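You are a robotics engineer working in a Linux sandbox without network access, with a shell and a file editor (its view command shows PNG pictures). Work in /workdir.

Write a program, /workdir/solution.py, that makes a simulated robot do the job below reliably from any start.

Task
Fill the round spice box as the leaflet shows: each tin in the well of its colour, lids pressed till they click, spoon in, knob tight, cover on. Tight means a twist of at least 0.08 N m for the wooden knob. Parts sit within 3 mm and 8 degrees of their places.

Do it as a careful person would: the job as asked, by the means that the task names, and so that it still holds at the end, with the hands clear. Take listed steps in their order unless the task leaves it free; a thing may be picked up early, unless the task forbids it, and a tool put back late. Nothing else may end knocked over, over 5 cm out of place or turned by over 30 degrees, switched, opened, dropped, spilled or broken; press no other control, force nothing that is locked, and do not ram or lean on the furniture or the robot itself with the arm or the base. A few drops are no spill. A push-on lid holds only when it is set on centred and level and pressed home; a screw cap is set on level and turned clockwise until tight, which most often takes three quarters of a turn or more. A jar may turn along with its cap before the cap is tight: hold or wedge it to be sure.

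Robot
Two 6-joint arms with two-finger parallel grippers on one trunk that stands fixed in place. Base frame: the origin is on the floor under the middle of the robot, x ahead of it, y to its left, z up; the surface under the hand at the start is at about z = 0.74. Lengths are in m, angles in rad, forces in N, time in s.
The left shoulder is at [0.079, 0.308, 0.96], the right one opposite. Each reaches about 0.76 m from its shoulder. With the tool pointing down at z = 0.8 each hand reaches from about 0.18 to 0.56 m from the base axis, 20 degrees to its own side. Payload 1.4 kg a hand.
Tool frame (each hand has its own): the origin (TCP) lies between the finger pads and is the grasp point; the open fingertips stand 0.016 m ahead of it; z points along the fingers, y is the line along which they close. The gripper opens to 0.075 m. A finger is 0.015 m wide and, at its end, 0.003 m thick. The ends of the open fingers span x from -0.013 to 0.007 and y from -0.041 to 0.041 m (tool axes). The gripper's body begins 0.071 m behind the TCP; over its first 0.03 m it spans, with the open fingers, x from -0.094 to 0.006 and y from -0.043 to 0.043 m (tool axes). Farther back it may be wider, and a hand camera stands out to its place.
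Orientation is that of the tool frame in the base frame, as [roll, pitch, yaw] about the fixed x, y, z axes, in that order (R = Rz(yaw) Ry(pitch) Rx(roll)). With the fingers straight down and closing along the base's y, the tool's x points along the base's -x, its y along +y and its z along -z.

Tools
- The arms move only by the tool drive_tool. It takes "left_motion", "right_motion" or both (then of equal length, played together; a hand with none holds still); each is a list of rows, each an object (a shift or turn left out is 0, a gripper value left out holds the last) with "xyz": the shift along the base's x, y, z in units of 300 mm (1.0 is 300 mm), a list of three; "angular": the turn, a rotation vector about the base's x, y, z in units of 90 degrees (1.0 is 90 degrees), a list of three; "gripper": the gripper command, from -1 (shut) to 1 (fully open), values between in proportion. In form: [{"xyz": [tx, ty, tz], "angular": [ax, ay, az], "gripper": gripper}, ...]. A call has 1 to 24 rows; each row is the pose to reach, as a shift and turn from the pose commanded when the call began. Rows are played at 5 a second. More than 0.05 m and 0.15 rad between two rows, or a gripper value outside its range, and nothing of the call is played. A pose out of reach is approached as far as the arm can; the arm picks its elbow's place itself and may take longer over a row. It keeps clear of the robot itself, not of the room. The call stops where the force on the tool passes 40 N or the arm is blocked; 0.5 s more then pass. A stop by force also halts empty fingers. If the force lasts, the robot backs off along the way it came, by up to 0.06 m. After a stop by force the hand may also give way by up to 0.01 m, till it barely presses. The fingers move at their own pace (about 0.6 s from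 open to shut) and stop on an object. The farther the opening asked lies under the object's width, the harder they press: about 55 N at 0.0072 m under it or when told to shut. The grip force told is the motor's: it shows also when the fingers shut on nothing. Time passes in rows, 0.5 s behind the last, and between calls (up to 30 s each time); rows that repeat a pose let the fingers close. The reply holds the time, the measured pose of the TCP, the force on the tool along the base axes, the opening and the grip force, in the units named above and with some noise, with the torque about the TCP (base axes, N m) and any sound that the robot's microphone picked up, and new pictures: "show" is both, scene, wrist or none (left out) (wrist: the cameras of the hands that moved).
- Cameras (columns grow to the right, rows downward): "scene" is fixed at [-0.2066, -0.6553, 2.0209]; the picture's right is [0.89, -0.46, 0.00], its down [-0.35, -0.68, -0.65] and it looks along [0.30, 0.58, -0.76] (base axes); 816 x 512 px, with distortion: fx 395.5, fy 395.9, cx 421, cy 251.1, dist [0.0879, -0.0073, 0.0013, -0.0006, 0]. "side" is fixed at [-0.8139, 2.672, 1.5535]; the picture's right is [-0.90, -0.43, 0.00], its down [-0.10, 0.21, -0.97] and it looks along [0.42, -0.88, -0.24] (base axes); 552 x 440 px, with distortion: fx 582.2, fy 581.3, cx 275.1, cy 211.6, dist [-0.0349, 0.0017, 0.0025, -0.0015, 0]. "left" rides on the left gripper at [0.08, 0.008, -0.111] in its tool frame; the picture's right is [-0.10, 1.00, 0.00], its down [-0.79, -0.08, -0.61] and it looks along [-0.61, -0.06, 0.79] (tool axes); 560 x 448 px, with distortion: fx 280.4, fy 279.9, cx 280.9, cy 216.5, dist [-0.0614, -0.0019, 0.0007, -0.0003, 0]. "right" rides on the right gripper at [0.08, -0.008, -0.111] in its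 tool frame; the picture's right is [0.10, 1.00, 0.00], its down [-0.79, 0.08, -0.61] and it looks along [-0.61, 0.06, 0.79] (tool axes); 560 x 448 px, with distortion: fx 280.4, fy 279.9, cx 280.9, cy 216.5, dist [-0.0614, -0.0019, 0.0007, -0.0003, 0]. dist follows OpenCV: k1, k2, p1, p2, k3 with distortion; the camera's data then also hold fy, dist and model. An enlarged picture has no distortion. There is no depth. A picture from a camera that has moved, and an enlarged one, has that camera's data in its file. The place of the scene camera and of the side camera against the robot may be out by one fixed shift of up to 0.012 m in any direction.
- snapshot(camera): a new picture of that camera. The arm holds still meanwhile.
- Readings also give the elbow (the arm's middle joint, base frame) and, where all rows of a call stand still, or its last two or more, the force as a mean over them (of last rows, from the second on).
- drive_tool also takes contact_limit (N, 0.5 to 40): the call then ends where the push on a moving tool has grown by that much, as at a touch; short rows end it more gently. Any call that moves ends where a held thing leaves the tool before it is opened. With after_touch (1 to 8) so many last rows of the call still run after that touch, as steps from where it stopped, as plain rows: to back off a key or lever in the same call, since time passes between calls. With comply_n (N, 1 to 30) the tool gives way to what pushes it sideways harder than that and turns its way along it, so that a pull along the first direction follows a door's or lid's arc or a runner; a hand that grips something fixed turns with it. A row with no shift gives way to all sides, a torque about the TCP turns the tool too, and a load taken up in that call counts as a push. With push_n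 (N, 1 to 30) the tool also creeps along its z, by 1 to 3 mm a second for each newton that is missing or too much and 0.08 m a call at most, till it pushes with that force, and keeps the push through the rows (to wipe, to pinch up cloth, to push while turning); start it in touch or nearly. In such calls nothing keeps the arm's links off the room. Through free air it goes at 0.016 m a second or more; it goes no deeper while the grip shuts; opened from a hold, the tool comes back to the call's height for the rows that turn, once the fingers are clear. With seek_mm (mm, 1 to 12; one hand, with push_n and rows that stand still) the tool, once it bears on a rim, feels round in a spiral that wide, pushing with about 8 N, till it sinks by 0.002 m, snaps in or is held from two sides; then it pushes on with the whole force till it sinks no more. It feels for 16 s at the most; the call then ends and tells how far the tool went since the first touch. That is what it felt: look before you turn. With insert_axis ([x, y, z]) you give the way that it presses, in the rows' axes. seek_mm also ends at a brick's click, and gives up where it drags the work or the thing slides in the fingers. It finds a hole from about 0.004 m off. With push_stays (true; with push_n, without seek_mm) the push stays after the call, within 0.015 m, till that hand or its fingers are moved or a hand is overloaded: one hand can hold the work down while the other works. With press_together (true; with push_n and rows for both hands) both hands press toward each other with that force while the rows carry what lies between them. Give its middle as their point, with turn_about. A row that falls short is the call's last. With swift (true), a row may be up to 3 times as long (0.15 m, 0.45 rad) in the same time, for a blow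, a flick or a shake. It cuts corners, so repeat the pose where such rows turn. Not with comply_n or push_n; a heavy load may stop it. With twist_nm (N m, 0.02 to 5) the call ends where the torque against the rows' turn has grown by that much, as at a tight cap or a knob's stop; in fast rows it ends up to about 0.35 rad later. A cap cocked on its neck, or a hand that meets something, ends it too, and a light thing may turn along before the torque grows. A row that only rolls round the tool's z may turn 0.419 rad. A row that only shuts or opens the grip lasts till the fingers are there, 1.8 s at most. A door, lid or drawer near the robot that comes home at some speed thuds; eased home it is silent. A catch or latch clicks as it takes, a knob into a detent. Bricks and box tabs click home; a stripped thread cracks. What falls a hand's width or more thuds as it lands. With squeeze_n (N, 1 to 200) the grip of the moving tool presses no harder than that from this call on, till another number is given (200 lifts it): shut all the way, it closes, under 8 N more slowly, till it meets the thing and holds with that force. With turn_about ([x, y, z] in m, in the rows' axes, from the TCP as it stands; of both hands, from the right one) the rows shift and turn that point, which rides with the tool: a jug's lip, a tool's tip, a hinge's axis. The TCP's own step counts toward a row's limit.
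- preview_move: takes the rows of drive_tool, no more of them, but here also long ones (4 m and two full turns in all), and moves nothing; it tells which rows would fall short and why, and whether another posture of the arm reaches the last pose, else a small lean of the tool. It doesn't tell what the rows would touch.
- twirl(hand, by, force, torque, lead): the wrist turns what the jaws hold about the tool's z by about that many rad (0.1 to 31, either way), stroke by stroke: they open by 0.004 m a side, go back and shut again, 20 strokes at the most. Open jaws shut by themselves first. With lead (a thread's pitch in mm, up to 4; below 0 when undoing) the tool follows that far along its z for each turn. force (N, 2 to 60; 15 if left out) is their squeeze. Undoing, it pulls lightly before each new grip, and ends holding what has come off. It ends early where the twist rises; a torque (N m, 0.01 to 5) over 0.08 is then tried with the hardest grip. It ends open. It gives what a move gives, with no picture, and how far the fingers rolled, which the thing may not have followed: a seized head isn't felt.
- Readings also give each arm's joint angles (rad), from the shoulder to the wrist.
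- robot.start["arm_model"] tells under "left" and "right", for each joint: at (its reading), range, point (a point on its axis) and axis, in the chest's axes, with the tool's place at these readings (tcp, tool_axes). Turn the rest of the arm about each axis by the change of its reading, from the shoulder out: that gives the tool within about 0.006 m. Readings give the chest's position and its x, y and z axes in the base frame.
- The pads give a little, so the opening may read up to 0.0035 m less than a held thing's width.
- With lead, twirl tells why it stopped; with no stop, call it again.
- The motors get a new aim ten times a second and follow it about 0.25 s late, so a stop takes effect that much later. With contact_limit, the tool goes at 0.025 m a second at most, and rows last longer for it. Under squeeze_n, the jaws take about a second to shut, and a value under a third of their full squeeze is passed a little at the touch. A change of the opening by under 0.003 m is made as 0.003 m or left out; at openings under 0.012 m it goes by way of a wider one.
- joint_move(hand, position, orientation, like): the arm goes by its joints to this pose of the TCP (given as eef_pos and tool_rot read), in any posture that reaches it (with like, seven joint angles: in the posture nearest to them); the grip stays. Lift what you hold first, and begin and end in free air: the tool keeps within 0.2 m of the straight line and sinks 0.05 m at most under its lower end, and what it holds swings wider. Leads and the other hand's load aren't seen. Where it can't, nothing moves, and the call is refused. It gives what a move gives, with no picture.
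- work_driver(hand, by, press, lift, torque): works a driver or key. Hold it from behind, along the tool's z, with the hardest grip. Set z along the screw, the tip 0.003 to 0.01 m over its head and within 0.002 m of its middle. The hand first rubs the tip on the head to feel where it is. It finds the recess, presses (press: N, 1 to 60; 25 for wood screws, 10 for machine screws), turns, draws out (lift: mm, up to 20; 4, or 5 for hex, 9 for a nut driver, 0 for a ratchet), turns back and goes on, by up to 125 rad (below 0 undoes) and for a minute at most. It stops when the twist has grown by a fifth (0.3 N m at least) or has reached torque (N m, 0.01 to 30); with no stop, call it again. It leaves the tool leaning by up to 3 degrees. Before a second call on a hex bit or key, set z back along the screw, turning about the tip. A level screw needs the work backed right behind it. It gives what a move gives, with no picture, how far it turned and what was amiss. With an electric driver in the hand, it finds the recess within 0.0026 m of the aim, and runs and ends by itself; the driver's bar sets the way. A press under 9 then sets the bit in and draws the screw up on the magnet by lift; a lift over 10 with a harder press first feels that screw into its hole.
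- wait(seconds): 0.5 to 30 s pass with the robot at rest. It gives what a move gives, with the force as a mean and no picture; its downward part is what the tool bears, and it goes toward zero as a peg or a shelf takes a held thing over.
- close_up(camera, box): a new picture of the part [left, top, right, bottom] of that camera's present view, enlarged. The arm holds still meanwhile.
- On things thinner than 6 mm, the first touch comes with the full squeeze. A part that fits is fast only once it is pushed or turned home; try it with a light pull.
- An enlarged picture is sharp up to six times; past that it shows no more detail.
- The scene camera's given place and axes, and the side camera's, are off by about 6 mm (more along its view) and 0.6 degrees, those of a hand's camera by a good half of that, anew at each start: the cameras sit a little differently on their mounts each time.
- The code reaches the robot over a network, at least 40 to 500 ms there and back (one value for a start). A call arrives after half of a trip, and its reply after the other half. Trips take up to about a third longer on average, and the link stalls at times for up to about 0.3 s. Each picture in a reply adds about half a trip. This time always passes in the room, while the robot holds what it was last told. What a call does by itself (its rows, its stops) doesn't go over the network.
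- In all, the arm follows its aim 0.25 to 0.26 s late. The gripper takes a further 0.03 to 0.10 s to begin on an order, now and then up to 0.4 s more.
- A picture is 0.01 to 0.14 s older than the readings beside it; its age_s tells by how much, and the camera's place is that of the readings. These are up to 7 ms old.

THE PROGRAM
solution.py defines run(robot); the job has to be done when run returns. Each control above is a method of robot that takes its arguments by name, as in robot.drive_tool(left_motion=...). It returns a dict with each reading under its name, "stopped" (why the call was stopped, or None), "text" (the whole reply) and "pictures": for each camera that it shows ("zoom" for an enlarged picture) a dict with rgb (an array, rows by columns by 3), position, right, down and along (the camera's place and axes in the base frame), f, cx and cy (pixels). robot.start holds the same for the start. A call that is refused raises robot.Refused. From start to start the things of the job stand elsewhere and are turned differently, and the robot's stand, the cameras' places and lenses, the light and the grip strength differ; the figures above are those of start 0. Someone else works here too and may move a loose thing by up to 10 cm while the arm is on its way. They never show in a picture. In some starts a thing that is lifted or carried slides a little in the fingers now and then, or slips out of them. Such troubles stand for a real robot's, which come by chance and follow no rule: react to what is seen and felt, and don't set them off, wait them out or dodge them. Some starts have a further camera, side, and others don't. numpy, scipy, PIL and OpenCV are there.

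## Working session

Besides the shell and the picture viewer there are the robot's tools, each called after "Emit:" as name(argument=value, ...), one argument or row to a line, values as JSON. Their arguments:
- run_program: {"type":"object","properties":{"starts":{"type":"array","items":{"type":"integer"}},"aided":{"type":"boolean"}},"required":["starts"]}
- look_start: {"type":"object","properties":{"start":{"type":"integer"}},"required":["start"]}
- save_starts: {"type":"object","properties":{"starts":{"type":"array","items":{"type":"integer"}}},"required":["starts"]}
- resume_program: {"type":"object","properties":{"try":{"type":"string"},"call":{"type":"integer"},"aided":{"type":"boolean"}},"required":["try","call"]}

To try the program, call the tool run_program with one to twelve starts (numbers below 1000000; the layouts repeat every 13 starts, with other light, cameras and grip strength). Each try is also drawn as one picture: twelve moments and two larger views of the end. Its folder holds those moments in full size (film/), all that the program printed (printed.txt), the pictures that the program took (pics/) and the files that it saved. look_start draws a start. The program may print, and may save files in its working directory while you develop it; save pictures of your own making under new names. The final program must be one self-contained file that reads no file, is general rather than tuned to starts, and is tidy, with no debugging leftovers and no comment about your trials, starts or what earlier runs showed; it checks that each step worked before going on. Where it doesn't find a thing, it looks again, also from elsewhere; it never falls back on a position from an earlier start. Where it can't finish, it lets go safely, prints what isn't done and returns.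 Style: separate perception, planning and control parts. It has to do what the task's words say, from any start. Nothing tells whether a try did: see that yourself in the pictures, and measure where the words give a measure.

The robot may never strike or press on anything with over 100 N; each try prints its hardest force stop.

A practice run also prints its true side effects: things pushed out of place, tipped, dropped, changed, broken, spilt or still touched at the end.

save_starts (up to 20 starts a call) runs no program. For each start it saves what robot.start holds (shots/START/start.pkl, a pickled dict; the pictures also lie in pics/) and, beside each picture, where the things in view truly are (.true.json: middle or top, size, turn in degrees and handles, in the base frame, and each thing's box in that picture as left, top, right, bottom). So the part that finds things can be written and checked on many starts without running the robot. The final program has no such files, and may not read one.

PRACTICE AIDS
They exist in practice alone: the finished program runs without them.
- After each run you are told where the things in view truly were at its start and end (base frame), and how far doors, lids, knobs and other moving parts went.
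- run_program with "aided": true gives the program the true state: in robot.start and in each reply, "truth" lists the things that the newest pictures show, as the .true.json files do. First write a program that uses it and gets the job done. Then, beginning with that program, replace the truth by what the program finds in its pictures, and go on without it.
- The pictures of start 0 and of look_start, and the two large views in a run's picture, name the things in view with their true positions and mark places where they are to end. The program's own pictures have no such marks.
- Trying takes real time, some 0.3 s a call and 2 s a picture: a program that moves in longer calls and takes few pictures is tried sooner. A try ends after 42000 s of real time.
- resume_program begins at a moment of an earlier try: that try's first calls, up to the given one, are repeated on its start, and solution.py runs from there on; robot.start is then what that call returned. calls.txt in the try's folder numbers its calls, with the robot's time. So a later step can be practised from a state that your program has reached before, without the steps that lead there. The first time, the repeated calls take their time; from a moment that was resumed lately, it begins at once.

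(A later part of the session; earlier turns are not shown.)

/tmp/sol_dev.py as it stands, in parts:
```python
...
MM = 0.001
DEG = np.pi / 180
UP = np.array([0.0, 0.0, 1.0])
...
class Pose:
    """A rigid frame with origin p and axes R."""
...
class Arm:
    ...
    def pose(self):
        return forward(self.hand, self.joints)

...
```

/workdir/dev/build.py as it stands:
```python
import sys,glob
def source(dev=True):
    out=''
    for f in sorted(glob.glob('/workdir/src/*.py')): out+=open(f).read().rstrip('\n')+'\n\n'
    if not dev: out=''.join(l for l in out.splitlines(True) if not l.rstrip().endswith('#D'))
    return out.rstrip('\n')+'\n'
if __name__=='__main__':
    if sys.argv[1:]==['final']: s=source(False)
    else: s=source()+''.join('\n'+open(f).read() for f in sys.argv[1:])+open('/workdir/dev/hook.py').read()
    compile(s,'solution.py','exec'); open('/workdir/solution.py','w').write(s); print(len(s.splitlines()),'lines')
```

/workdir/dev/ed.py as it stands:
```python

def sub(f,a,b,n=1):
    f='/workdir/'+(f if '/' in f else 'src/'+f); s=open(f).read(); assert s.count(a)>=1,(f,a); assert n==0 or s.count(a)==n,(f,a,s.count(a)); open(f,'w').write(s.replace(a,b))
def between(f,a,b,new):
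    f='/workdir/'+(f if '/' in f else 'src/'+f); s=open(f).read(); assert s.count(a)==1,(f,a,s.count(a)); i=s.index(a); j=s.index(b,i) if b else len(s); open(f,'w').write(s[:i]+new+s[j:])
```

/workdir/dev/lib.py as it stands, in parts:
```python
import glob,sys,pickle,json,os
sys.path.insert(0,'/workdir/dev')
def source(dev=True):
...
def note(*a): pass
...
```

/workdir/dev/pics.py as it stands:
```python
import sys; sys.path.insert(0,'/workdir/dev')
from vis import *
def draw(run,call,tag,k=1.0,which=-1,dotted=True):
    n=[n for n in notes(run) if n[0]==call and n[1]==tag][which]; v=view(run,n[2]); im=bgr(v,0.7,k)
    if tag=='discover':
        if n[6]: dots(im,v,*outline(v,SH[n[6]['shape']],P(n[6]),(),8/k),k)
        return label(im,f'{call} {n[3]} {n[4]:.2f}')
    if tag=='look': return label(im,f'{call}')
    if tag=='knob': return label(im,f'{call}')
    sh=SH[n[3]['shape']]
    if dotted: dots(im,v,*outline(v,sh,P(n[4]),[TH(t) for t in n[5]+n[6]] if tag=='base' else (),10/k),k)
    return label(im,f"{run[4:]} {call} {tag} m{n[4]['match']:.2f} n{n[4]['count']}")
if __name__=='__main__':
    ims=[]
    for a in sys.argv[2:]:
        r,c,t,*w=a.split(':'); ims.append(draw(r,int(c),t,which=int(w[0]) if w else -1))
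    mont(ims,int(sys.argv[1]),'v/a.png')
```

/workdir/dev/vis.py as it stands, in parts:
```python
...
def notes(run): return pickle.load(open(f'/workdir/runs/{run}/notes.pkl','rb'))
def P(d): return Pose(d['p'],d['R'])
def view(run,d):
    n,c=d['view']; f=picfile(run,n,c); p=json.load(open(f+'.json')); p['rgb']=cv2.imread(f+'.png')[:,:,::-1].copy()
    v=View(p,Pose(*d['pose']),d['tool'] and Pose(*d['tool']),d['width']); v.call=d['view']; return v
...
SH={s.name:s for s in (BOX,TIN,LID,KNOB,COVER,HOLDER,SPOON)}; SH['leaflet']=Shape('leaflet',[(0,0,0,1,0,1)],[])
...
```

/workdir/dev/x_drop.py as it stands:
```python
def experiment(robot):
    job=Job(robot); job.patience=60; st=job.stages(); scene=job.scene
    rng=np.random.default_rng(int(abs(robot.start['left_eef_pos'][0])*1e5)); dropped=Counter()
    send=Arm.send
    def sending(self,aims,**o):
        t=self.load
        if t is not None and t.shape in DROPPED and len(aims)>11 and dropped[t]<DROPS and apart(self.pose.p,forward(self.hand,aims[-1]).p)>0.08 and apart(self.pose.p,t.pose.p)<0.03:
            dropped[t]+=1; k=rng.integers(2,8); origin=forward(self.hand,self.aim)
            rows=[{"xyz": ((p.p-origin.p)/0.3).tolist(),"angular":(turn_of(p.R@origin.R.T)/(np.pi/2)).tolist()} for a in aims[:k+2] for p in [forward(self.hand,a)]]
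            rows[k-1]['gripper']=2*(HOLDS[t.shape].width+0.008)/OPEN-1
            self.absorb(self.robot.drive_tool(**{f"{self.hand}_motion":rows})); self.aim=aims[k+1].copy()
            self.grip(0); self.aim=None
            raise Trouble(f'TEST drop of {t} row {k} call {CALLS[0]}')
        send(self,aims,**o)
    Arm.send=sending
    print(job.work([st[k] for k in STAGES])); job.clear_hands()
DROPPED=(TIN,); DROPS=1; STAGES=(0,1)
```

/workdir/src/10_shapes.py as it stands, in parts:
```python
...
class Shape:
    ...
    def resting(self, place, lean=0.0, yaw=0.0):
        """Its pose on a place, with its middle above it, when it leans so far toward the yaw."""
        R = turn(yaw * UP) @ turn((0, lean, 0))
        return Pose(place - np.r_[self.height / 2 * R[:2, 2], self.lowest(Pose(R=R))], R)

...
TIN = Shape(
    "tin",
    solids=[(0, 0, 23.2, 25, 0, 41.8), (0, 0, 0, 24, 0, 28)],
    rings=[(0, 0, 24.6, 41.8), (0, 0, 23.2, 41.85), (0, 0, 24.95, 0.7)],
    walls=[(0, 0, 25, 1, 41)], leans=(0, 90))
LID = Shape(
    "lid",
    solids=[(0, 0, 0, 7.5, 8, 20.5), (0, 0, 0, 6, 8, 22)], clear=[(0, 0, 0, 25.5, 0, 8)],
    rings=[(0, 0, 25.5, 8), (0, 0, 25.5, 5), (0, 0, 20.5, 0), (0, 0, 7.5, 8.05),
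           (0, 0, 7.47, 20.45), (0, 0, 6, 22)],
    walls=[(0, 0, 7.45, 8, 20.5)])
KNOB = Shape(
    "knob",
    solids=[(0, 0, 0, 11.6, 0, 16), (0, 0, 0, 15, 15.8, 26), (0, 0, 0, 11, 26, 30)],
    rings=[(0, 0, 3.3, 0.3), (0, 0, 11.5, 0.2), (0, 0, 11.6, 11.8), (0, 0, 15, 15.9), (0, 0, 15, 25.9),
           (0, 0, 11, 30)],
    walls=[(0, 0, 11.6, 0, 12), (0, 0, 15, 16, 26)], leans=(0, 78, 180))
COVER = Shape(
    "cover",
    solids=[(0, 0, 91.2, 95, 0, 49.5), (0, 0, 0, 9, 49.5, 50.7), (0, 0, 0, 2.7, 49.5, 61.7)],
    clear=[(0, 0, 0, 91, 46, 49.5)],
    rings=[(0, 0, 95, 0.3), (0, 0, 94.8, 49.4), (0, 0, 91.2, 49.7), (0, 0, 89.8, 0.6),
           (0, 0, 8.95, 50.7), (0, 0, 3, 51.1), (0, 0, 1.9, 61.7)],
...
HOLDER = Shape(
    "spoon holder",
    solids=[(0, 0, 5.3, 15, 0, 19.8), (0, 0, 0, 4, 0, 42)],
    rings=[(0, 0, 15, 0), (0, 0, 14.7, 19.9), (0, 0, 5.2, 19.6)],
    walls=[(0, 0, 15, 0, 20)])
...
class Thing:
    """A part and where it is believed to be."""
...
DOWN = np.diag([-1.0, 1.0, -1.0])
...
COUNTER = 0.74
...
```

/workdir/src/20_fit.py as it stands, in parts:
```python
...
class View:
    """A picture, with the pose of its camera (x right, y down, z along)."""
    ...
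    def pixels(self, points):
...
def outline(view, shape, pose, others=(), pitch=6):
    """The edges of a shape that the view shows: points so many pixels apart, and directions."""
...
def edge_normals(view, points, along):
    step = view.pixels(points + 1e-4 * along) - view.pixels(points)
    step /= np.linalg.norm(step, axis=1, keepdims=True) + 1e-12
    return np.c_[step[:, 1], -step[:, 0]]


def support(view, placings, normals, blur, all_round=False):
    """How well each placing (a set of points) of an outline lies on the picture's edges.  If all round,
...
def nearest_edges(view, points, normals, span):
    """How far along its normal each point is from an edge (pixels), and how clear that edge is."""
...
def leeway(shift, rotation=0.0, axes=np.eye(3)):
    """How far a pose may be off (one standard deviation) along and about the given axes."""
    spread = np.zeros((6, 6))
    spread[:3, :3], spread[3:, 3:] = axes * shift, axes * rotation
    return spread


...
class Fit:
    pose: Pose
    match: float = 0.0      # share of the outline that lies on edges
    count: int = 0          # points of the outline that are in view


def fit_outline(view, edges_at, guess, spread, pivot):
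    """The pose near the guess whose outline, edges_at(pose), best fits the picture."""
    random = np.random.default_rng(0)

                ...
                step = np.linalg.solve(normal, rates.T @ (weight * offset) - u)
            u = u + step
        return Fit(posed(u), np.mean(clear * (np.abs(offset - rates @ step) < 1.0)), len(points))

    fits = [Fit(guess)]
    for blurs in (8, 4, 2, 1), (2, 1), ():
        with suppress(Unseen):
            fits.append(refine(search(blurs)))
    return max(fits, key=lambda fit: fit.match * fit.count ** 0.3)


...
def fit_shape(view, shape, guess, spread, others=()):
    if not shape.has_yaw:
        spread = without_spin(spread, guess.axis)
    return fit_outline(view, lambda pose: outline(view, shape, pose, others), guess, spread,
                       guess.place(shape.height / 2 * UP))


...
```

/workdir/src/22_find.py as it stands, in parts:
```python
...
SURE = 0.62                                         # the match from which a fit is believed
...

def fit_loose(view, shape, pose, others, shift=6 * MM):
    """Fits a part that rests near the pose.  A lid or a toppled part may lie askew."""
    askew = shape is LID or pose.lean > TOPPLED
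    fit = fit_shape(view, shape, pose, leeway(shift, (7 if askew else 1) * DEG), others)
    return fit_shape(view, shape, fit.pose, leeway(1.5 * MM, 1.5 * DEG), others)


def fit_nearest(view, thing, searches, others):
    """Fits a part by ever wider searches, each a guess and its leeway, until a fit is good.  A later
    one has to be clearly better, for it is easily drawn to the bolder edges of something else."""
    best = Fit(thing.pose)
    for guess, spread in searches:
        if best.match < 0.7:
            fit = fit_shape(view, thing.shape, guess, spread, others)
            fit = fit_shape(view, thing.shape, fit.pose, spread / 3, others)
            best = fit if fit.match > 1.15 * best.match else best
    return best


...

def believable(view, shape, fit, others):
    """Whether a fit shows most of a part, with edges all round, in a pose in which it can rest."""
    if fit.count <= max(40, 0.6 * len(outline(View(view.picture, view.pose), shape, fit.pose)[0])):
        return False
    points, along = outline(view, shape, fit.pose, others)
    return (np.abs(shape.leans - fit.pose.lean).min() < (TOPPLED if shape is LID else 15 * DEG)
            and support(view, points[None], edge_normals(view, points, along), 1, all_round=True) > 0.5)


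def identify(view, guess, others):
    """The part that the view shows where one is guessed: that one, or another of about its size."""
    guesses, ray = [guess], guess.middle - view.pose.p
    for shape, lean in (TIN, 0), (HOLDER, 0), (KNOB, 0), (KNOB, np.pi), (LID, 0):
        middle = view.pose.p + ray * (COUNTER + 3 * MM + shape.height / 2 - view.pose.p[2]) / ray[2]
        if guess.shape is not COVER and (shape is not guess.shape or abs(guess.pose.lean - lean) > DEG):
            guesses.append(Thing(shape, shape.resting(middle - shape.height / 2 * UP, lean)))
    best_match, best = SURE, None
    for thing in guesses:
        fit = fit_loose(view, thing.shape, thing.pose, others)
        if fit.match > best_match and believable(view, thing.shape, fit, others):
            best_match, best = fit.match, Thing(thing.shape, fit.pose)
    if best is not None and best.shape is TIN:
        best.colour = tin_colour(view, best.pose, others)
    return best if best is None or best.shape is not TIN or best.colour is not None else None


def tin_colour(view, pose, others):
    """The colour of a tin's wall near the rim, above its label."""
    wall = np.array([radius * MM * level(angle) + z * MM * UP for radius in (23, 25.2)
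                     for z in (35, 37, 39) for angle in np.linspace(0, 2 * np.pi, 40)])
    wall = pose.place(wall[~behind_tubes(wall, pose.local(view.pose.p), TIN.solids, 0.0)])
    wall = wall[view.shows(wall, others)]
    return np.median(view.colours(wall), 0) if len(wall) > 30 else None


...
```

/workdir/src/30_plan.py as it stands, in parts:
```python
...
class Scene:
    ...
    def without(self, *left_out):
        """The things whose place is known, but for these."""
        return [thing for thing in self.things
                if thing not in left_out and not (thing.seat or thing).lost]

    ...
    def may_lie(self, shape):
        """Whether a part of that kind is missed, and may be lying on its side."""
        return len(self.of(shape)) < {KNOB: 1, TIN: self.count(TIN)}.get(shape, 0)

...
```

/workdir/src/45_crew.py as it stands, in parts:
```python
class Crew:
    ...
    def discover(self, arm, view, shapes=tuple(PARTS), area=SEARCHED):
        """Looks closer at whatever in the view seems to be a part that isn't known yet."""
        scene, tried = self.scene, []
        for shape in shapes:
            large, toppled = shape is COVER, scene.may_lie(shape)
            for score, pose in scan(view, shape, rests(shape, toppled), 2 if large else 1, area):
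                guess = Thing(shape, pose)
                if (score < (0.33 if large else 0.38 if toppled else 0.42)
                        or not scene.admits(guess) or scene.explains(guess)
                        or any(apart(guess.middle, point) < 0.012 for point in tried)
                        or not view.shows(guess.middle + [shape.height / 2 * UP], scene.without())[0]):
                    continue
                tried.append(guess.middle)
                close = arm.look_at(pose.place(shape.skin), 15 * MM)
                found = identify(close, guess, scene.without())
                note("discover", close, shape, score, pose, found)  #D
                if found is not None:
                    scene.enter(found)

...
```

Emit:
run_program(
  starts=[2,4,12,1],
)

```text
start 2: the program ran to its end; ended at 885 s after 472 calls; force stops 0; side effects: none; picture: runs/030_start2/film.png
truly, at the start (base frame, m): round spice box middle [0.531, -0.094, 0.755], turned -113.0 degrees; turmeric tin middle [0.558, 0.317, 0.765], turned -90.0 degrees; chili tin middle [0.473, 0.249, 0.765], turned 98.0 degrees; salt tin middle [0.601, 0.397, 0.761], turned -24.0 degrees; mint tin middle [0.558, 0.153, 0.765], turned -90.0 degrees; cumin tin middle [0.434, 0.463, 0.761], turned 145.0 degrees; mustard tin middle [0.558, 0.235, 0.765], turned -90.0 degrees; coriander tin middle [0.638, 0.177, 0.765], turned 22.0 degrees; spice spoon middle [0.539, -0.48, 0.777], turned -90.0 degrees; glazed box cover middle [0.579, -0.345, 0.779], turned -90.0 degrees; clear lid middle [0.387, 0.335, 0.755], turned -67.0 degrees; clear lid middle [0.352, -0.124, 0.751], turned -84.0 degrees; clear lid middle [0.351, -0.015, 0.751], turned 26.0 degrees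; clear lid middle [0.331, 0.199, 0.753], turned -167.0 degrees; clear lid middle [0.482, 0.158, 0.755], turned 109.0 degrees; clear lid middle [0.364, -0.337, 0.759], turned 130.0 degrees
truly, at the end (base frame, m): round spice box middle [0.531, -0.094, 0.755], turned -113.0 degrees; turmeric tin middle [0.531, -0.094, 0.767], turned -133.0 degrees; chili tin middle [0.465, 0.048, 0.761], turned 94.0 degrees; salt tin middle [0.566, -0.141, 0.767], turned -15.0 degrees; mint tin middle [0.588, -0.086, 0.767], turned -161.0 degrees; cumin tin middle [0.554, -0.041, 0.767], turned 50.0 degrees; mustard tin middle [0.495, -0.048, 0.767], turned -104.0 degrees; coriander tin middle [0.473, -0.101, 0.767], turned 106.0 degrees; spice spoon middle [0.539, -0.48, 0.777], turned -90.0 degrees; glazed box cover middle [0.579, -0.345, 0.779], turned -90.0 degrees; clear lid middle [0.387, 0.335, 0.755], turned -67.0 degrees; clear lid middle [0.352, -0.124, 0.751], turned -84.0 degrees; clear lid middle [0.351, -0.015, 0.751], turned 26.0 degrees; clear lid middle [0.331, 0.199, 0.753], turned -167.0 degrees; clear lid middle [0.477, 0.165, 0.755], turned 111.0 degrees; clear lid middle [0.364, -0.337, 0.759], turned 130.0 degrees
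Trouble: TEST drop of turmeric row 5 call 98.
Trouble: TEST drop of mint row 7 call 148.
Trouble: TEST drop of salt row 4 call 185.
Trouble: TEST drop of cumin row 4 call 237.
Trouble: TEST drop of chili row 7 call 283.
Trouble: the chili is not where it was.
Trouble: the fingers did not close on the chili.
Trouble: the fingers did not close on the chili.
Trouble: TEST drop of mustard row 5 call 347.
Trouble: TEST drop of coriander row 2 call 387.
Trouble: the fingers did not close on the chili.
Trouble: the fingers did not close on the chili.
Trouble: the fingers did not close on the chili.
Trouble: the fingers did not close on the chili.
['the tin of well 6']
calls 472 real s 935 cpu 222

start 4: the program ran to its end; ended at 1963 s after 909 calls; force stops 0; side effects: none; picture: runs/030_start4/film.png
truly, at the start (base frame, m): round spice box middle [0.435, 0.022, 0.755], turned -87.0 degrees; turmeric tin middle [0.455, 0.409, 0.765], turned -87.0 degrees; chili tin middle [0.447, 0.248, 0.765], turned 167.0 degrees; salt tin middle [0.373, 0.335, 0.765], turned -103.0 degrees; mint tin middle [0.551, 0.265, 0.765], turned -96.0 degrees; cumin tin middle [0.537, 0.331, 0.765], turned -87.0 degrees; mustard tin middle [0.459, 0.327, 0.765], turned -87.0 degrees; coriander tin middle [0.407, 0.56, 0.761], turned 117.0 degrees; spice spoon middle [0.432, -0.364, 0.777], turned -91.0 degrees; glazed box cover middle [0.474, -0.229, 0.779], turned -91.0 degrees; clear lid middle [0.63, 0.46, 0.751], turned 1.0 degrees; clear lid middle [0.271, -0.015, 0.751], turned 24.0 degrees; clear lid middle [0.543, 0.4, 0.755], turned -73.0 degrees; clear lid middle [0.232, 0.323, 0.753], turned 29.0 degrees; clear lid middle [0.281, 0.094, 0.751],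 turned 75.0 degrees; clear lid middle [0.265, -0.16, 0.759], turned 179.0 degrees
truly, at the end (base frame, m): round spice box middle [0.435, 0.022, 0.755], turned -87.0 degrees; turmeric tin middle [0.435, 0.023, 0.767], turned -138.0 degrees; chili tin middle [0.439, -0.037, 0.767], turned 126.0 degrees; salt tin middle [0.487, -0.005, 0.767], turned -118.0 degrees; mint tin middle [0.541, 0.189, 0.768], turned -96.0 degrees; cumin tin middle [0.432, 0.08, 0.767], turned -151.0 degrees; mustard tin middle [0.383, 0.048, 0.767], turned -80.0 degrees; coriander tin middle [0.387, -0.01, 0.767], turned -65.0 degrees; spice spoon middle [0.432, -0.364, 0.777], turned -91.0 degrees; glazed box cover middle [0.474, -0.229, 0.779], turned -91.0 degrees; clear lid middle [0.63, 0.46, 0.751], turned 1.0 degrees; clear lid middle [0.271, -0.015, 0.751], turned 24.0 degrees; clear lid middle [0.543, 0.4, 0.755], turned -73.0 degrees; clear lid middle [0.232, 0.323, 0.753], turned 29.0 degrees; clear lid middle [0.281, 0.094, 0.751], turned 75.0 degrees; clear lid middle [0.265, -0.16, 0.759], turned 179.0 degrees
Trouble: TEST drop of turmeric row 4 call 89.
Trouble: TEST drop of mint row 6 call 122.
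Trouble: the mint is not where it was.
Trouble: the mint is not where it was.
Trouble: the mint is not where it was.
Trouble: the salt is not where it was.
Trouble: the fingers did not close on the salt.
Trouble: the fingers did not close on the salt.
Trouble: the fingers did not close on the salt.
Trouble: TEST drop of cumin row 6 call 435.
Trouble: TEST drop of chili row 5 call 484.
Trouble: TEST drop of mustard row 6 call 524.
Trouble: TEST drop of coriander row 7 call 561.
Trouble: the mint is not where it was.
Trouble: the mint is not where it was.
Trouble: no mint is to be seen.
Trouble: the mint is not where it was.
Trouble: the salt or its seat is out of reach.
Trouble: the salt or its seat is out of reach.
Trouble: TEST drop of salt row 7 call 880.
['the tin of well 2']
calls 909 real s 2326 cpu 1024

start 12: the program ran to its end; ended at 744 s after 380 calls; force stops 0; side effects: none; picture: runs/030_start12/film.png
truly, at the start (base frame, m): round spice box middle [0.415, -0.099, 0.755], turned -84.0 degrees; turmeric tin middle [0.408, 0.317, 0.765], turned -90.0 degrees; chili tin middle [0.33, 0.317, 0.765], turned -90.0 degrees; salt tin middle [0.486, 0.24, 0.765], turned -74.0 degrees; mint tin middle [0.62, 0.424, 0.761], turned -161.0 degrees; cumin tin middle [0.425, 0.438, 0.761], turned 14.0 degrees; mustard tin middle [0.408, 0.235, 0.765], turned -90.0 degrees; coriander tin middle [0.368, 0.158, 0.765], turned 61.0 degrees; spice spoon middle [0.388, -0.461, 0.777], turned -90.0 degrees; glazed box cover middle [0.427, -0.326, 0.779], turned -90.0 degrees; clear lid middle [0.324, 0.478, 0.751], turned -134.0 degrees; clear lid middle [0.309, 0.047, 0.751], turned 0.0 degrees; clear lid middle [0.239, 0.223, 0.755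], turned 80.0 degrees; clear lid middle [0.221, 0.031, 0.751], turned -61.0 degrees; clear lid middle [0.323, 0.234, 0.755], turned -171.0 degrees; clear lid middle [0.331, -0.504, 0.756], turned 112.0 degrees
truly, at the end (base frame, m): round spice box middle [0.416, -0.101, 0.755], turned -83.0 degrees; turmeric tin middle [0.416, -0.1, 0.767], turned -143.0 degrees; chili tin middle [0.424, -0.159, 0.767], turned -135.0 degrees; salt tin middle [0.47, -0.124, 0.767], turned -106.0 degrees; mint tin middle [0.462, -0.066, 0.767], turned -171.0 degrees; cumin tin middle [0.409, -0.043, 0.767], turned -58.0 degrees; mustard tin middle [0.362, -0.078, 0.767], turned -129.0 degrees; coriander tin middle [0.369, -0.136, 0.767], turned 10.0 degrees; spice spoon middle [0.388, -0.461, 0.777], turned -90.0 degrees; glazed box cover middle [0.427, -0.326, 0.779], turned -90.0 degrees; clear lid middle [0.309, 0.047, 0.751], turned 0.0 degrees; clear lid middle [0.221, 0.031, 0.751], turned -61.0 degrees; clear lid middle [0.32, 0.234, 0.755], turned -172.0 degrees; clear lid middle [0.331, -0.504, 0.756], turned 112.0 degrees; clear lid middle [0.318, -0.601, 0.751], turned 51.0 degrees; wooden knob middle [0.245, -0.146, 0.755], turned 62.0 degrees
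Trouble: TEST drop of turmeric row 5 call 89.
Trouble: TEST drop of mint row 2 call 120.
Trouble: the left arm stopped: stopped in row 6 (left hand): the held thing left the tool; the commanded pose is now the measured one.
Trouble: TEST drop of salt row 2 call 175.
Trouble: TEST drop of cumin row 5 call 217.
Trouble: TEST drop of chili row 2 call 256.
Trouble: the left arm stopped: stopped in row 7 (left hand): the held thing left the tool; the commanded pose is now the measured one.
Trouble: TEST drop of mustard row 7 call 307.
Trouble: TEST drop of coriander row 5 call 345.
[]
calls 380 real s 809 cpu 192

start 1: the program ran to its end; ended at 763 s after 380 calls; force stops 0; side effects: none; picture: runs/030_start1/film.png
truly, at the start (base frame, m): round spice box middle [0.391, -0.058, 0.755], turned -95.0 degrees; turmeric tin middle [0.408, 0.367, 0.765], turned -90.0 degrees; chili tin middle [0.564, 0.211, 0.761], turned 37.0 degrees; salt tin middle [0.31, 0.52, 0.761], turned -6.0 degrees; mint tin middle [0.565, 0.317, 0.761], turned 80.0 degrees; cumin tin middle [0.486, 0.285, 0.765], turned -90.0 degrees; mustard tin middle [0.408, 0.285, 0.765], turned -90.0 degrees; coriander tin middle [0.336, 0.19, 0.765], turned -101.0 degrees; spice spoon middle [0.389, -0.43, 0.777], turned -90.0 degrees; glazed box cover middle [0.429, -0.295, 0.779], turned -90.0 degrees; clear lid middle [0.327, 0.378, 0.755], turned -173.0 degrees; clear lid middle [0.181, 0.298, 0.753], turned 114.0 degrees; clear lid middle [0.238, 0.085, 0.751], turned 5.0 degrees; clear lid middle [0.558, 0.482, 0.751], turned 74.0 degrees; clear lid middle [0.24, 0.182, 0.755], turned 155.0 degrees; clear lid middle [0.26, -0.366, 0.759], turned 12.0 degrees
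truly, at the end (base frame, m): round spice box middle [0.391, -0.058, 0.755], turned -95.0 degrees; turmeric tin middle [0.39, -0.058, 0.767], turned -149.0 degrees; chili tin middle [0.385, -0.115, 0.767], turned -28.0 degrees; salt tin middle [0.438, -0.092, 0.767], turned -101.0 degrees; mint tin middle [0.443, -0.034, 0.767], turned 52.0 degrees; cumin tin middle [0.396, -0.001, 0.767], turned -154.0 degrees; mustard tin middle [0.343, -0.024, 0.767], turned -89.0 degrees; coriander tin middle [0.339, -0.082, 0.767], turned 125.0 degrees; spice spoon middle [0.389, -0.43, 0.777], turned -90.0 degrees; glazed box cover middle [0.429, -0.295, 0.779], turned -90.0 degrees; clear lid middle [0.327, 0.378, 0.755], turned -173.0 degrees; clear lid middle [0.238, 0.085, 0.751], turned 5.0 degrees; clear lid middle [0.558, 0.482, 0.751], turned 74.0 degrees; clear lid middle [0.24, 0.182, 0.755], turned 155.0 degrees; clear lid middle [0.26, -0.366, 0.759], turned 12.0 degrees; clear lid middle [0.415, -0.558, 0.751], turned -173.0 degrees
Trouble: TEST drop of turmeric row 2 call 121.
Trouble: TEST drop of mint row 6 call 158.
Trouble: TEST drop of salt row 3 call 196.
Trouble: TEST drop of cumin row 2 call 236.
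Trouble: TEST drop of chili row 5 call 274.
Trouble: TEST drop of mustard row 7 call 313.
Trouble: TEST drop of coriander row 5 call 347.
[]
calls 380 real s 898 cpu 269
```

```bash
cd /workdir && python dev/log.py 030_start2 283 345 plan,inspect,trouble,gripped,discover | cut -c1-150|head -30; echo;  python dev/log.py 030_start4 122 435 plan,inspect,trouble,gripped,discover | grep -v None$ | cut -c1-150 | head -40
```

```text
283 trouble TEST drop of chili row 7 call 283
290 discover tin 0.73 [725.4 107.4 768. ] tin
291 discover tin 0.68 [358.6  50.1 768. ] tin
292 discover tin 0.59 [638.8 113.9 768. ] None
293 discover tin 0.58 [ 342.9 -710.   768. ] None
294 discover lid 0.53 [595.  248.8 743. ] tin
294 plan chili [364.5  49.8 766.2] left -39 [471.5  58.1 746.4]
297 inspect chili m 0.66 n 179 d [-0.1  0.7 -2.6] lean [-89.1  -9.1]
300 gripped left w 48.6 pinch at [-4.2 34.7  1.5] q [-17.  37. 116.  17.  52.  53.]
307 plan chili [470.   53.2 740.2] right 22 None
312 inspect chili m 0.59 n 190 d [-1.3  0.7  2.9] lean [ 1.6 -1.4]
314 discover tin 0.83 [468.4  53.1 743. ] None
314 trouble the chili is not where it was
320 discover tin 0.92 [466.   50.8 743. ] None
321 discover tin 0.91 [343.  538.9 768. ] None
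322 discover tin 0.62 [260.4 384.9 768. ] tin
323 discover tin 0.59 [260.6 454.2 768. ] None
324 discover lid 0.49 [488.6  71.1 743. ] None
324 plan chili [263.  390.2 763.4] left 57 [471.8  55.6 745.4]
328 inspect chili m 0.67 n 240 d [-9.5 -5.4  3.2] lean [-1.1 87.1]
330 gripped left w 0.0 pinch at [35.   0.3  0.9] q [14. 48. 99. 62. -6. 11.]
331 trouble the fingers did not close on the chili
333 plan chili [253.5 384.8 766.6] left 57 [471.8  55.5 745.4]
335 inspect chili m 0.65 n 213 d [  0.3   5.1 -15.1] lean [-1.4 84.4]
337 gripped left w 0.0 pinch at [35.  -0.2  3. ] q [ 15.  48. 101.  57.  -6.  13.]
338 trouble the fingers did not close on the chili
340 plan mustard [559.8 237.8 741.2] left 22 None
342 inspect mustard m 0.89 n 194 d [-3.5  3.3 -0.6] lean [0.3 0.2]
344 gripped left w 48.8 pinch at [ 0.1  1.4 31.8] q [-7. 50. 79. 29.  1.  3.]

122 trouble TEST drop of mint row 6 call 122
134 discover tin 0.62 [663.4  60.4 768. ] tin
135 discover tin 0.61 [ 277.8 -316.   768. ] tin
137 discover tin 0.52 [ 259.4 -135.2  743. ] lid
140 discover tin 0.83 [269.1 694.6 768. ] tin
141 discover tin 0.78 [380.8 327.7 743. ] tin
147 discover tin 0.53 [534.8 412.1 768. ] lid
150 discover tin 0.48 [518. 398. 743.] lid
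151 discover tin 0.45 [594.1 449.8 743. ] lid
160 discover tin 0.42 [664.5 -64.6 768. ] tin
166 discover tin 0.68 [ 142.4 -559.2  768. ] tin
167 discover tin 0.66 [ 254.9 -360.8  768. ] tin
168 discover tin 0.58 [ 145.4 -504.6  768. ] tin
172 discover tin 0.40 [ 384.3 -453.4  768. ] tin
177 discover tin 0.78 [389.3 324.6 743. ] tin
178 discover tin 0.60 [535.5 162.7 768. ] tin
181 plan mint [540.2 165.2 765.4] left 103 [351.  258.1 768. ]
186 inspect mint m 0.43 n 123 d [-14.4 -10.7  -4.9] lean [-67.   59.6]
189 discover tin 0.46 [669.9 257.4 768. ] tin
190 discover tin 0.46 [661.2  67.4 768. ] tin
194 trouble the mint is not where it was
200 discover tin 0.66 [472.2 317.7 743. ] tin
202 discover tin 0.57 [615.2 429.2 743. ] lid
203 discover tin 0.54 [583.8 127.4 768. ] tin
207 discover tin 0.71 [388.6 324.1 743. ] tin
211 discover tin 0.64 [263.4   7.3 743. ] lid
212 discover tin 0.60 [158.7 -38.8 768. ] tin
215 discover lid 0.48 [501.6 325.2 743. ] tin
218 discover tin 0.59 [ 281.2 -326.3  768. ] tin
219 discover tin 0.55 [674.6  44.4 768. ] tin
220 discover tin 0.49 [665.5  57.9 768. ] tin
223 discover tin 0.56 [265.1 772.1 768. ] tin
227 discover tin 0.50 [522.8 406.5 743. ] lid
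235 discover tin 0.88 [465.6 316.7 743. ] tin
236 discover tin 0.75 [380.3 329.6 743. ] tin
239 discover tin 0.53 [512.8 390.4 743. ] lid
259 discover tin 0.72 [126.9 602.6 768. ] tin
260 discover tin 0.71 [178.5 432.7 768. ] tin
263 discover tin 0.56 [481.9 329.  768. ] tin
269 discover tin 0.60 [ 266.6 -379.2  768. ] tin
```

```bash
cd /workdir && sed -i "s#mont(ims,int(sys.argv\[1\]),'v/a.png')#mont(ims,int(sys.argv[1]),'v/a.png',(400,320) if int(sys.argv[1])>3 else None)#" dev/pics.py; A=030_start2; B=030_start4; python dev/pics.py 4 $A:290:discover $A:291:discover $A:294:discover $A:297:inspect $A:312:inspect $A:322:discover $B:134:discover $B:135:discover $B:140:discover $B:141:discover $B:178:discover $B:186:inspect
```

```text
(no output)
```

View /workdir/v/a.png

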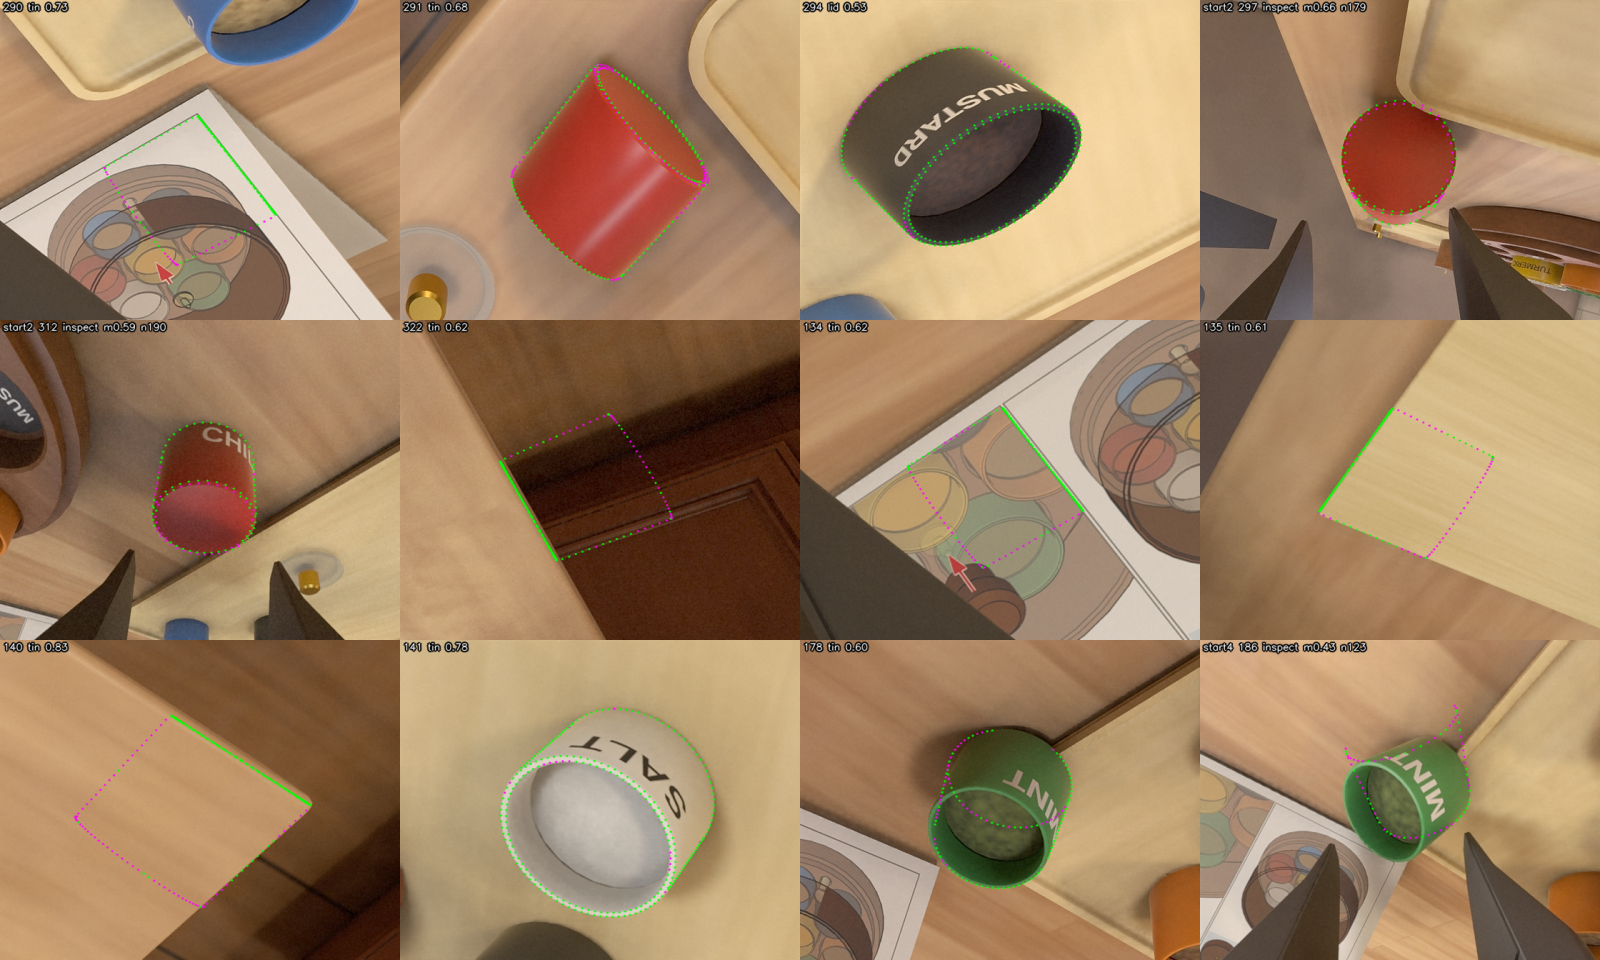

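```bash
cd /workdir && cat > /tmp/e.py <<'E'
import sys; sys.path.insert(0,'/workdir/dev')
from ed import *
f='22_find.py'
between(f,'def fit_loose','def fit_nearest','''def fit_loose(view, shape, pose, others, shift=6 * MM, askew=False):
    """Fits a part that rests near the pose.  A lid may lie askew, and a toppled tin either way round."""
    askew = askew or shape is LID or np.sin(pose.lean) > 0.1
    flipped = pose @ Pose(shape.height * UP, DOWN)
    fits = [fit_shape(view, shape, guess, leeway(shift, (7 if askew else 1) * DEG), others)
            for guess in ((pose, flipped) if shape is TIN and pose.lean > 60 * DEG else (pose,))]
    return max((fit_shape(view, shape, fit.pose, leeway(1.5 * MM, 1.5 * DEG), others) for fit in fits),
               key=lambda fit: fit.weight)


''')
between(f,'def believable','def tin_colour','''def believable(view, shape, fit, others):
    """Whether a fit shows most of a part, with edges all round, in a pose in which it can rest."""
    if fit.count <= max(40, 0.6 * len(outline(View(view.picture, view.pose), shape, fit.pose)[0])):
        return False
    points, along = outline(view, shape, fit.pose, others)
    evenly = np.unique(view.pixels(points) // 6, axis=0, return_index=True)[1]
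    points, normals = points[evenly], edge_normals(view, points, along)[evenly]
    offset, clear = nearest_edges(view, points, normals, 1.5)
    note("believe", shape, fit, np.mean(clear * (np.abs(offset) < 1)), support(view, points[None], normals, 1, all_round=True)[0])  #D
    return (np.abs(shape.leans - fit.pose.lean).min() < (35 if shape in (LID, TIN) else 15) * DEG
            and np.mean(clear * (np.abs(offset) < 1)) > 0.55
            and support(view, points[None], normals, 1, all_round=True) > 0.5)


def identify(view, guess, others, askew):
    """The part that the view shows where one is guessed: that one, or another of about its size."""
    guesses, ray = [guess], guess.middle - view.pose.p
    for shape, lean in (TIN, 0), (HOLDER, 0), (KNOB, 0), (KNOB, np.pi), (LID, 0):
        middle = view.pose.p + ray * (COUNTER + 3 * MM + shape.height / 2 - view.pose.p[2]) / ray[2]
        if guess.shape is not COVER and (shape is not guess.shape or abs(guess.pose.lean - lean) > DEG):
            guesses.append(Thing(shape, shape.resting(middle - shape.height / 2 * UP, lean)))
    best_match, best = SURE, None
    for thing in guesses:
        fit = fit_loose(view, thing.shape, thing.pose, others, askew=askew and thing.shape is TIN)
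        if fit.match > best_match and believable(view, thing.shape, fit, others):
            best_match, best = fit.match, Thing(thing.shape, fit.pose)
    if best is not None and best.shape is TIN:
        best.colour = tin_colour(view, best.pose, others)
    return best if best is None or best.shape is not TIN or best.colour is not None else None


''')
sub('20_fit.py','''    count: int = 0          # points of the outline that are in view
''','''    count: int = 0          # points of the outline that are in view

    @property
    def weight(self):
        return self.match * self.count ** 0.3
''')
sub('20_fit.py','key=lambda fit: fit.match * fit.count ** 0.3','key=lambda fit: fit.weight')
sub('45_crew.py','identify(close, guess, scene.without())','identify(close, guess, scene.without(), scene.may_lie(TIN))')
E
python /tmp/e.py; cat > dev/reid.py <<'E'
import sys; sys.path.insert(0,'/workdir/dev')
from vis import *
import lib
np.set_printoptions(precision=0)
B=[]; lib.note=lambda *a:B.append(a)
mode=sys.argv[1]
for run in sys.argv[2:]:
    for n in notes(run):
        if n[1]=='discover' and n[6] and (mode=='all' or P(n[6]).lean>0.5 and n[6]['shape']=='tin'):
            B.clear(); v=view(run,n[2]); t=identify(v,Thing(SH[n[3]],P(n[5])),[],mode!='all')
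            b=max(B,key=lambda b:b[2].match,default=None)
            if mode!='all' or t is None or t.shape.name!=n[6]['shape'] or b[3]<0.62: print(run[4:],n[0],n[6]['shape'],n[6]['p']/MM,'->',t and (str(t),round(t.pose.lean/DEG)),*['%s %.2f %.2f %.2f'%(b[1].name,b[2].match,b[3],b[4]) for b in B],flush=True)
E
python dev/reid.py lying 030_start2 030_start12 030_start1 > /tmp/r1.txt & timeout 200 python dev/reid.py lying 030_start4 > /tmp/r2.txt; wait; cat /tmp/r1.txt | cut -c1-120; grep -c . /tmp/r2.txt; grep -v None /tmp/r2.txt
```

```text
start2 106 tin [815. 185. 767.] -> ('tin', 81) tin 0.81 0.65 0.70
start2 250 tin [511. 423. 767.] -> None tin 0.63 0.48 0.72
start2 290 tin [726.  99. 780.] -> ('tin', 94) tin 0.83 0.71 0.62
start2 291 tin [364.  50. 766.] -> ('tin', 90) tin 0.89 0.93 1.23
start2 322 tin [263. 390. 763.] -> ('tin', 87) tin 0.76 0.58 0.53
start2 394 tin [587. 196. 765.] -> ('tin', 90) tin 0.93 0.94 1.20
start2 396 tin [261. -55. 765.] -> None tin 0.75 0.51 0.58
start12 128 tin [622. 120. 772.] -> None tin 0.76 0.53 0.58
start12 314 tin [641.  99. 769.] -> ('tin', 88) tin 0.80 0.64 0.69
76
start4 135 tin [ 277. -321.  767.] -> ('tin', 91) tin 0.77 0.58 0.81
start4 167 tin [ 256. -362.  766.] -> ('tin', 89) tin 0.76 0.58 0.74
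start4 168 tin [ 145. -498.  774.] -> ('tin', 93) tin 0.88 0.76 0.83
start4 178 tin [540. 165. 765.] -> ('tin', 23) tin 0.64 0.62 0.74 tin 0.94 0.96 1.23
start4 190 tin [654.  64. 774.] -> ('tin', 100) tin 0.81 0.62 0.53
start4 203 tin [578. 137. 787.] -> ('tin', 23) tin 0.67 0.66 0.79 tin 0.94 0.92 1.32
start4 212 tin [160. -52. 778.] -> ('tin', 92) tin 0.78 0.60 0.84
start4 218 tin [ 280. -330.  762.] -> ('tin', 88) tin 0.76 0.55 0.66
start4 219 tin [674.  41. 768.] -> ('tin', 82) tin 0.79 0.61 0.57
start4 220 tin [671.  60. 766.] -> ('tin', 92) tin 0.78 0.62 0.68
start4 223 tin [267. 766. 775.] -> ('tin', 89) tin 0.82 0.71 0.99
start4 259 tin [125. 603. 770.] -> ('tin', 90) tin 0.83 0.63 0.81
start4 260 tin [180. 442. 765.] -> ('tin', 93) tin 0.80 0.63 0.74
start4 269 tin [ 271. -380.  763.] -> ('tin', 97) tin 0.76 0.62 0.92
start4 291 tin [544. 188. 760.] -> ('tin', 23) tin 0.62 0.61 0.67 tin 0.91 0.93 1.33
start4 310 tin [660.  59. 775.] -> ('tin', 97) tin 0.83 0.60 0.58
start4 324 tin [ 161. -126.  772.] -> ('tin', 92) tin 0.76 0.56 0.64
start4 325 tin [651.  61. 780.] -> ('tin', 95) tin 0.79 0.62 0.63
start4 328 tin [674.  42. 767.] -> ('tin', 80) tin 0.80 0.61 0.58
start4 360 tin [689. -52. 768.] -> ('tin', 86) tin 0.85 0.72 0.69
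start4 364 tin [543. 153. 767.] -> ('tin', 22) tin 0.62 0.64 0.68 tin 0.91 0.92 1.17
start4 365 tin [ 706. -167.  766.] -> ('tin', 87) tin 0.84 0.63 0.74
start4 372 tin [665. 148. 762.] -> ('tin', 87) tin 0.85 0.71 0.69
start4 374 tin [642.  65. 778.] -> ('tin', 93) tin 0.84 0.70 0.61
start4 387 tin [666.  58. 772.] -> ('tin', 94) tin 0.80 0.62 0.59
start4 391 tin [649. 142. 777.] -> ('tin', 86) tin 0.82 0.61 0.62
start4 446 tin [585. 146. 789.] -> ('tin', 21) tin 0.65 0.59 0.63 tin 0.91 0.92 1.22
start4 493 tin [587. 147. 785.] -> ('tin', 21) tin 0.63 0.61 0.74 tin 0.87 0.88 1.18
start4 534 tin [198. -83. 768.] -> ('tin', 89) tin 0.77 0.59 0.80
start4 629 tin [586. 145. 776.] -> ('tin', 21) tin 0.68 0.71 0.96 tin 0.95 0.96 1.41
start4 642 tin [579. 137. 786.] -> ('tin', 94) tin 0.67 0.67 0.82
start4 652 tin [657.  61. 779.] -> ('tin', 96) tin 0.81 0.61 0.59
start4 664 tin [401. 142. 771.] -> ('tin', 87) tin 0.74 0.56 0.71
start4 665 tin [646. 144. 774.] -> ('tin', 83) tin 0.79 0.62 0.58
start4 720 tin [692. -55. 766.] -> ('tin', 86) tin 0.83 0.68 0.67
start4 723 tin [692. -37. 764.] -> ('tin', 89) tin 0.82 0.68 0.63
start4 732 tin [674. -59. 769.] -> ('tin', 100) tin 0.80 0.58 0.53
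start4 774 tin [657. 143. 769.] -> ('tin', 84) tin 0.80 0.59 0.57
start4 778 tin [163. -94. 786.] -> ('tin', 92) tin 0.78 0.58 0.73
start4 782 tin [660.  59. 773.] -> ('tin', 95) tin 0.80 0.62 0.67
start4 799 tin [699. -54. 761.] -> ('tin', 86) tin 0.83 0.70 0.69
start4 822 tin [674.  42. 769.] -> ('tin', 82) tin 0.82 0.64 0.59
start4 830 tin [131. 607. 769.] -> ('tin', 21) tin 0.82 0.62 0.82 tin 0.82 0.61 0.73
start4 831 tin [185. 447. 761.] -> ('tin', 92) tin 0.85 0.73 0.80
start4 832 tin [541. 168. 765.] -> ('tin', 21) tin 0.66 0.69 0.68 tin 0.94 0.94 1.13
start4 841 tin [651. 149. 772.] -> ('tin', 81) tin 0.88 0.70 0.86
start4 855 tin [536. 179. 762.] -> ('tin', 20) tin 0.63 0.64 0.85 tin 0.92 0.92 1.24
```

```bash
cd /workdir && cat > /tmp/e.py <<'E'
import sys; sys.path.insert(0,'/workdir/dev')
from ed import *
f='22_find.py'
sub(f,'''    return (np.abs(shape.leans - fit.pose.lean).min() < (35''','''    needed = 0.79 if shape is TIN and fit.pose.lean > 10 * DEG else 0.53    # side-on, it is like any corner
    return (np.abs(shape.leans - fit.pose.lean).min() < (35''')
sub(f,'(np.abs(offset) < 1)) > 0.55','(np.abs(offset) < 1)) > needed')
E
python /tmp/e.py; python dev/reid.py all 029_start13{0,1,2,4} 028_start10{4,5,6} > /tmp/r1.txt & python dev/reid.py all 029_start13{7,8,9} 029_start142 028_start1{07,09,10} > /tmp/r2.txt; wait; cat /tmp/r1.txt /tmp/r2.txt | cut -c1-150
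```

```text
start132 44 tin [553. 152. 752.] -> ('tin', 1) tin 0.63 0.57 0.96
start132 45 knob [ 896. -213.  752.] -> ('knob', 63) knob 0.64 0.54 0.97
start132 48 knob [ 890. -182.  753.] -> ('knob', 63) knob 0.72 0.60 1.08
start104 37 tin [297. 622. 744.] -> ('tin', 1) tin 0.73 0.62 1.12
start137 43 knob [854. -54. 731.] -> ('knob', 68) knob 0.67 0.62 0.56
start137 48 knob [ 777. -161.  736.] -> ('knob', 67) knob 0.64 0.59 0.69
start138 47 knob [ 909. -133.  754.] -> ('knob', 77) knob 0.66 0.58 0.66
start139 153 tin [731. 411. 757.] -> None tin 0.67 0.44 0.54
start107 81 lid [ 504. -547.  747.] -> ('spoon holder', 2) spoon holder 0.80 0.81 1.04
```

```bash
cd /workdir && sed -i 's/k=rng.integers(2,8)/k=rng.integers(4,9)/' dev/x_drop.py && python dev/build.py dev/x_drop.py
```

```text
2265 lines
```

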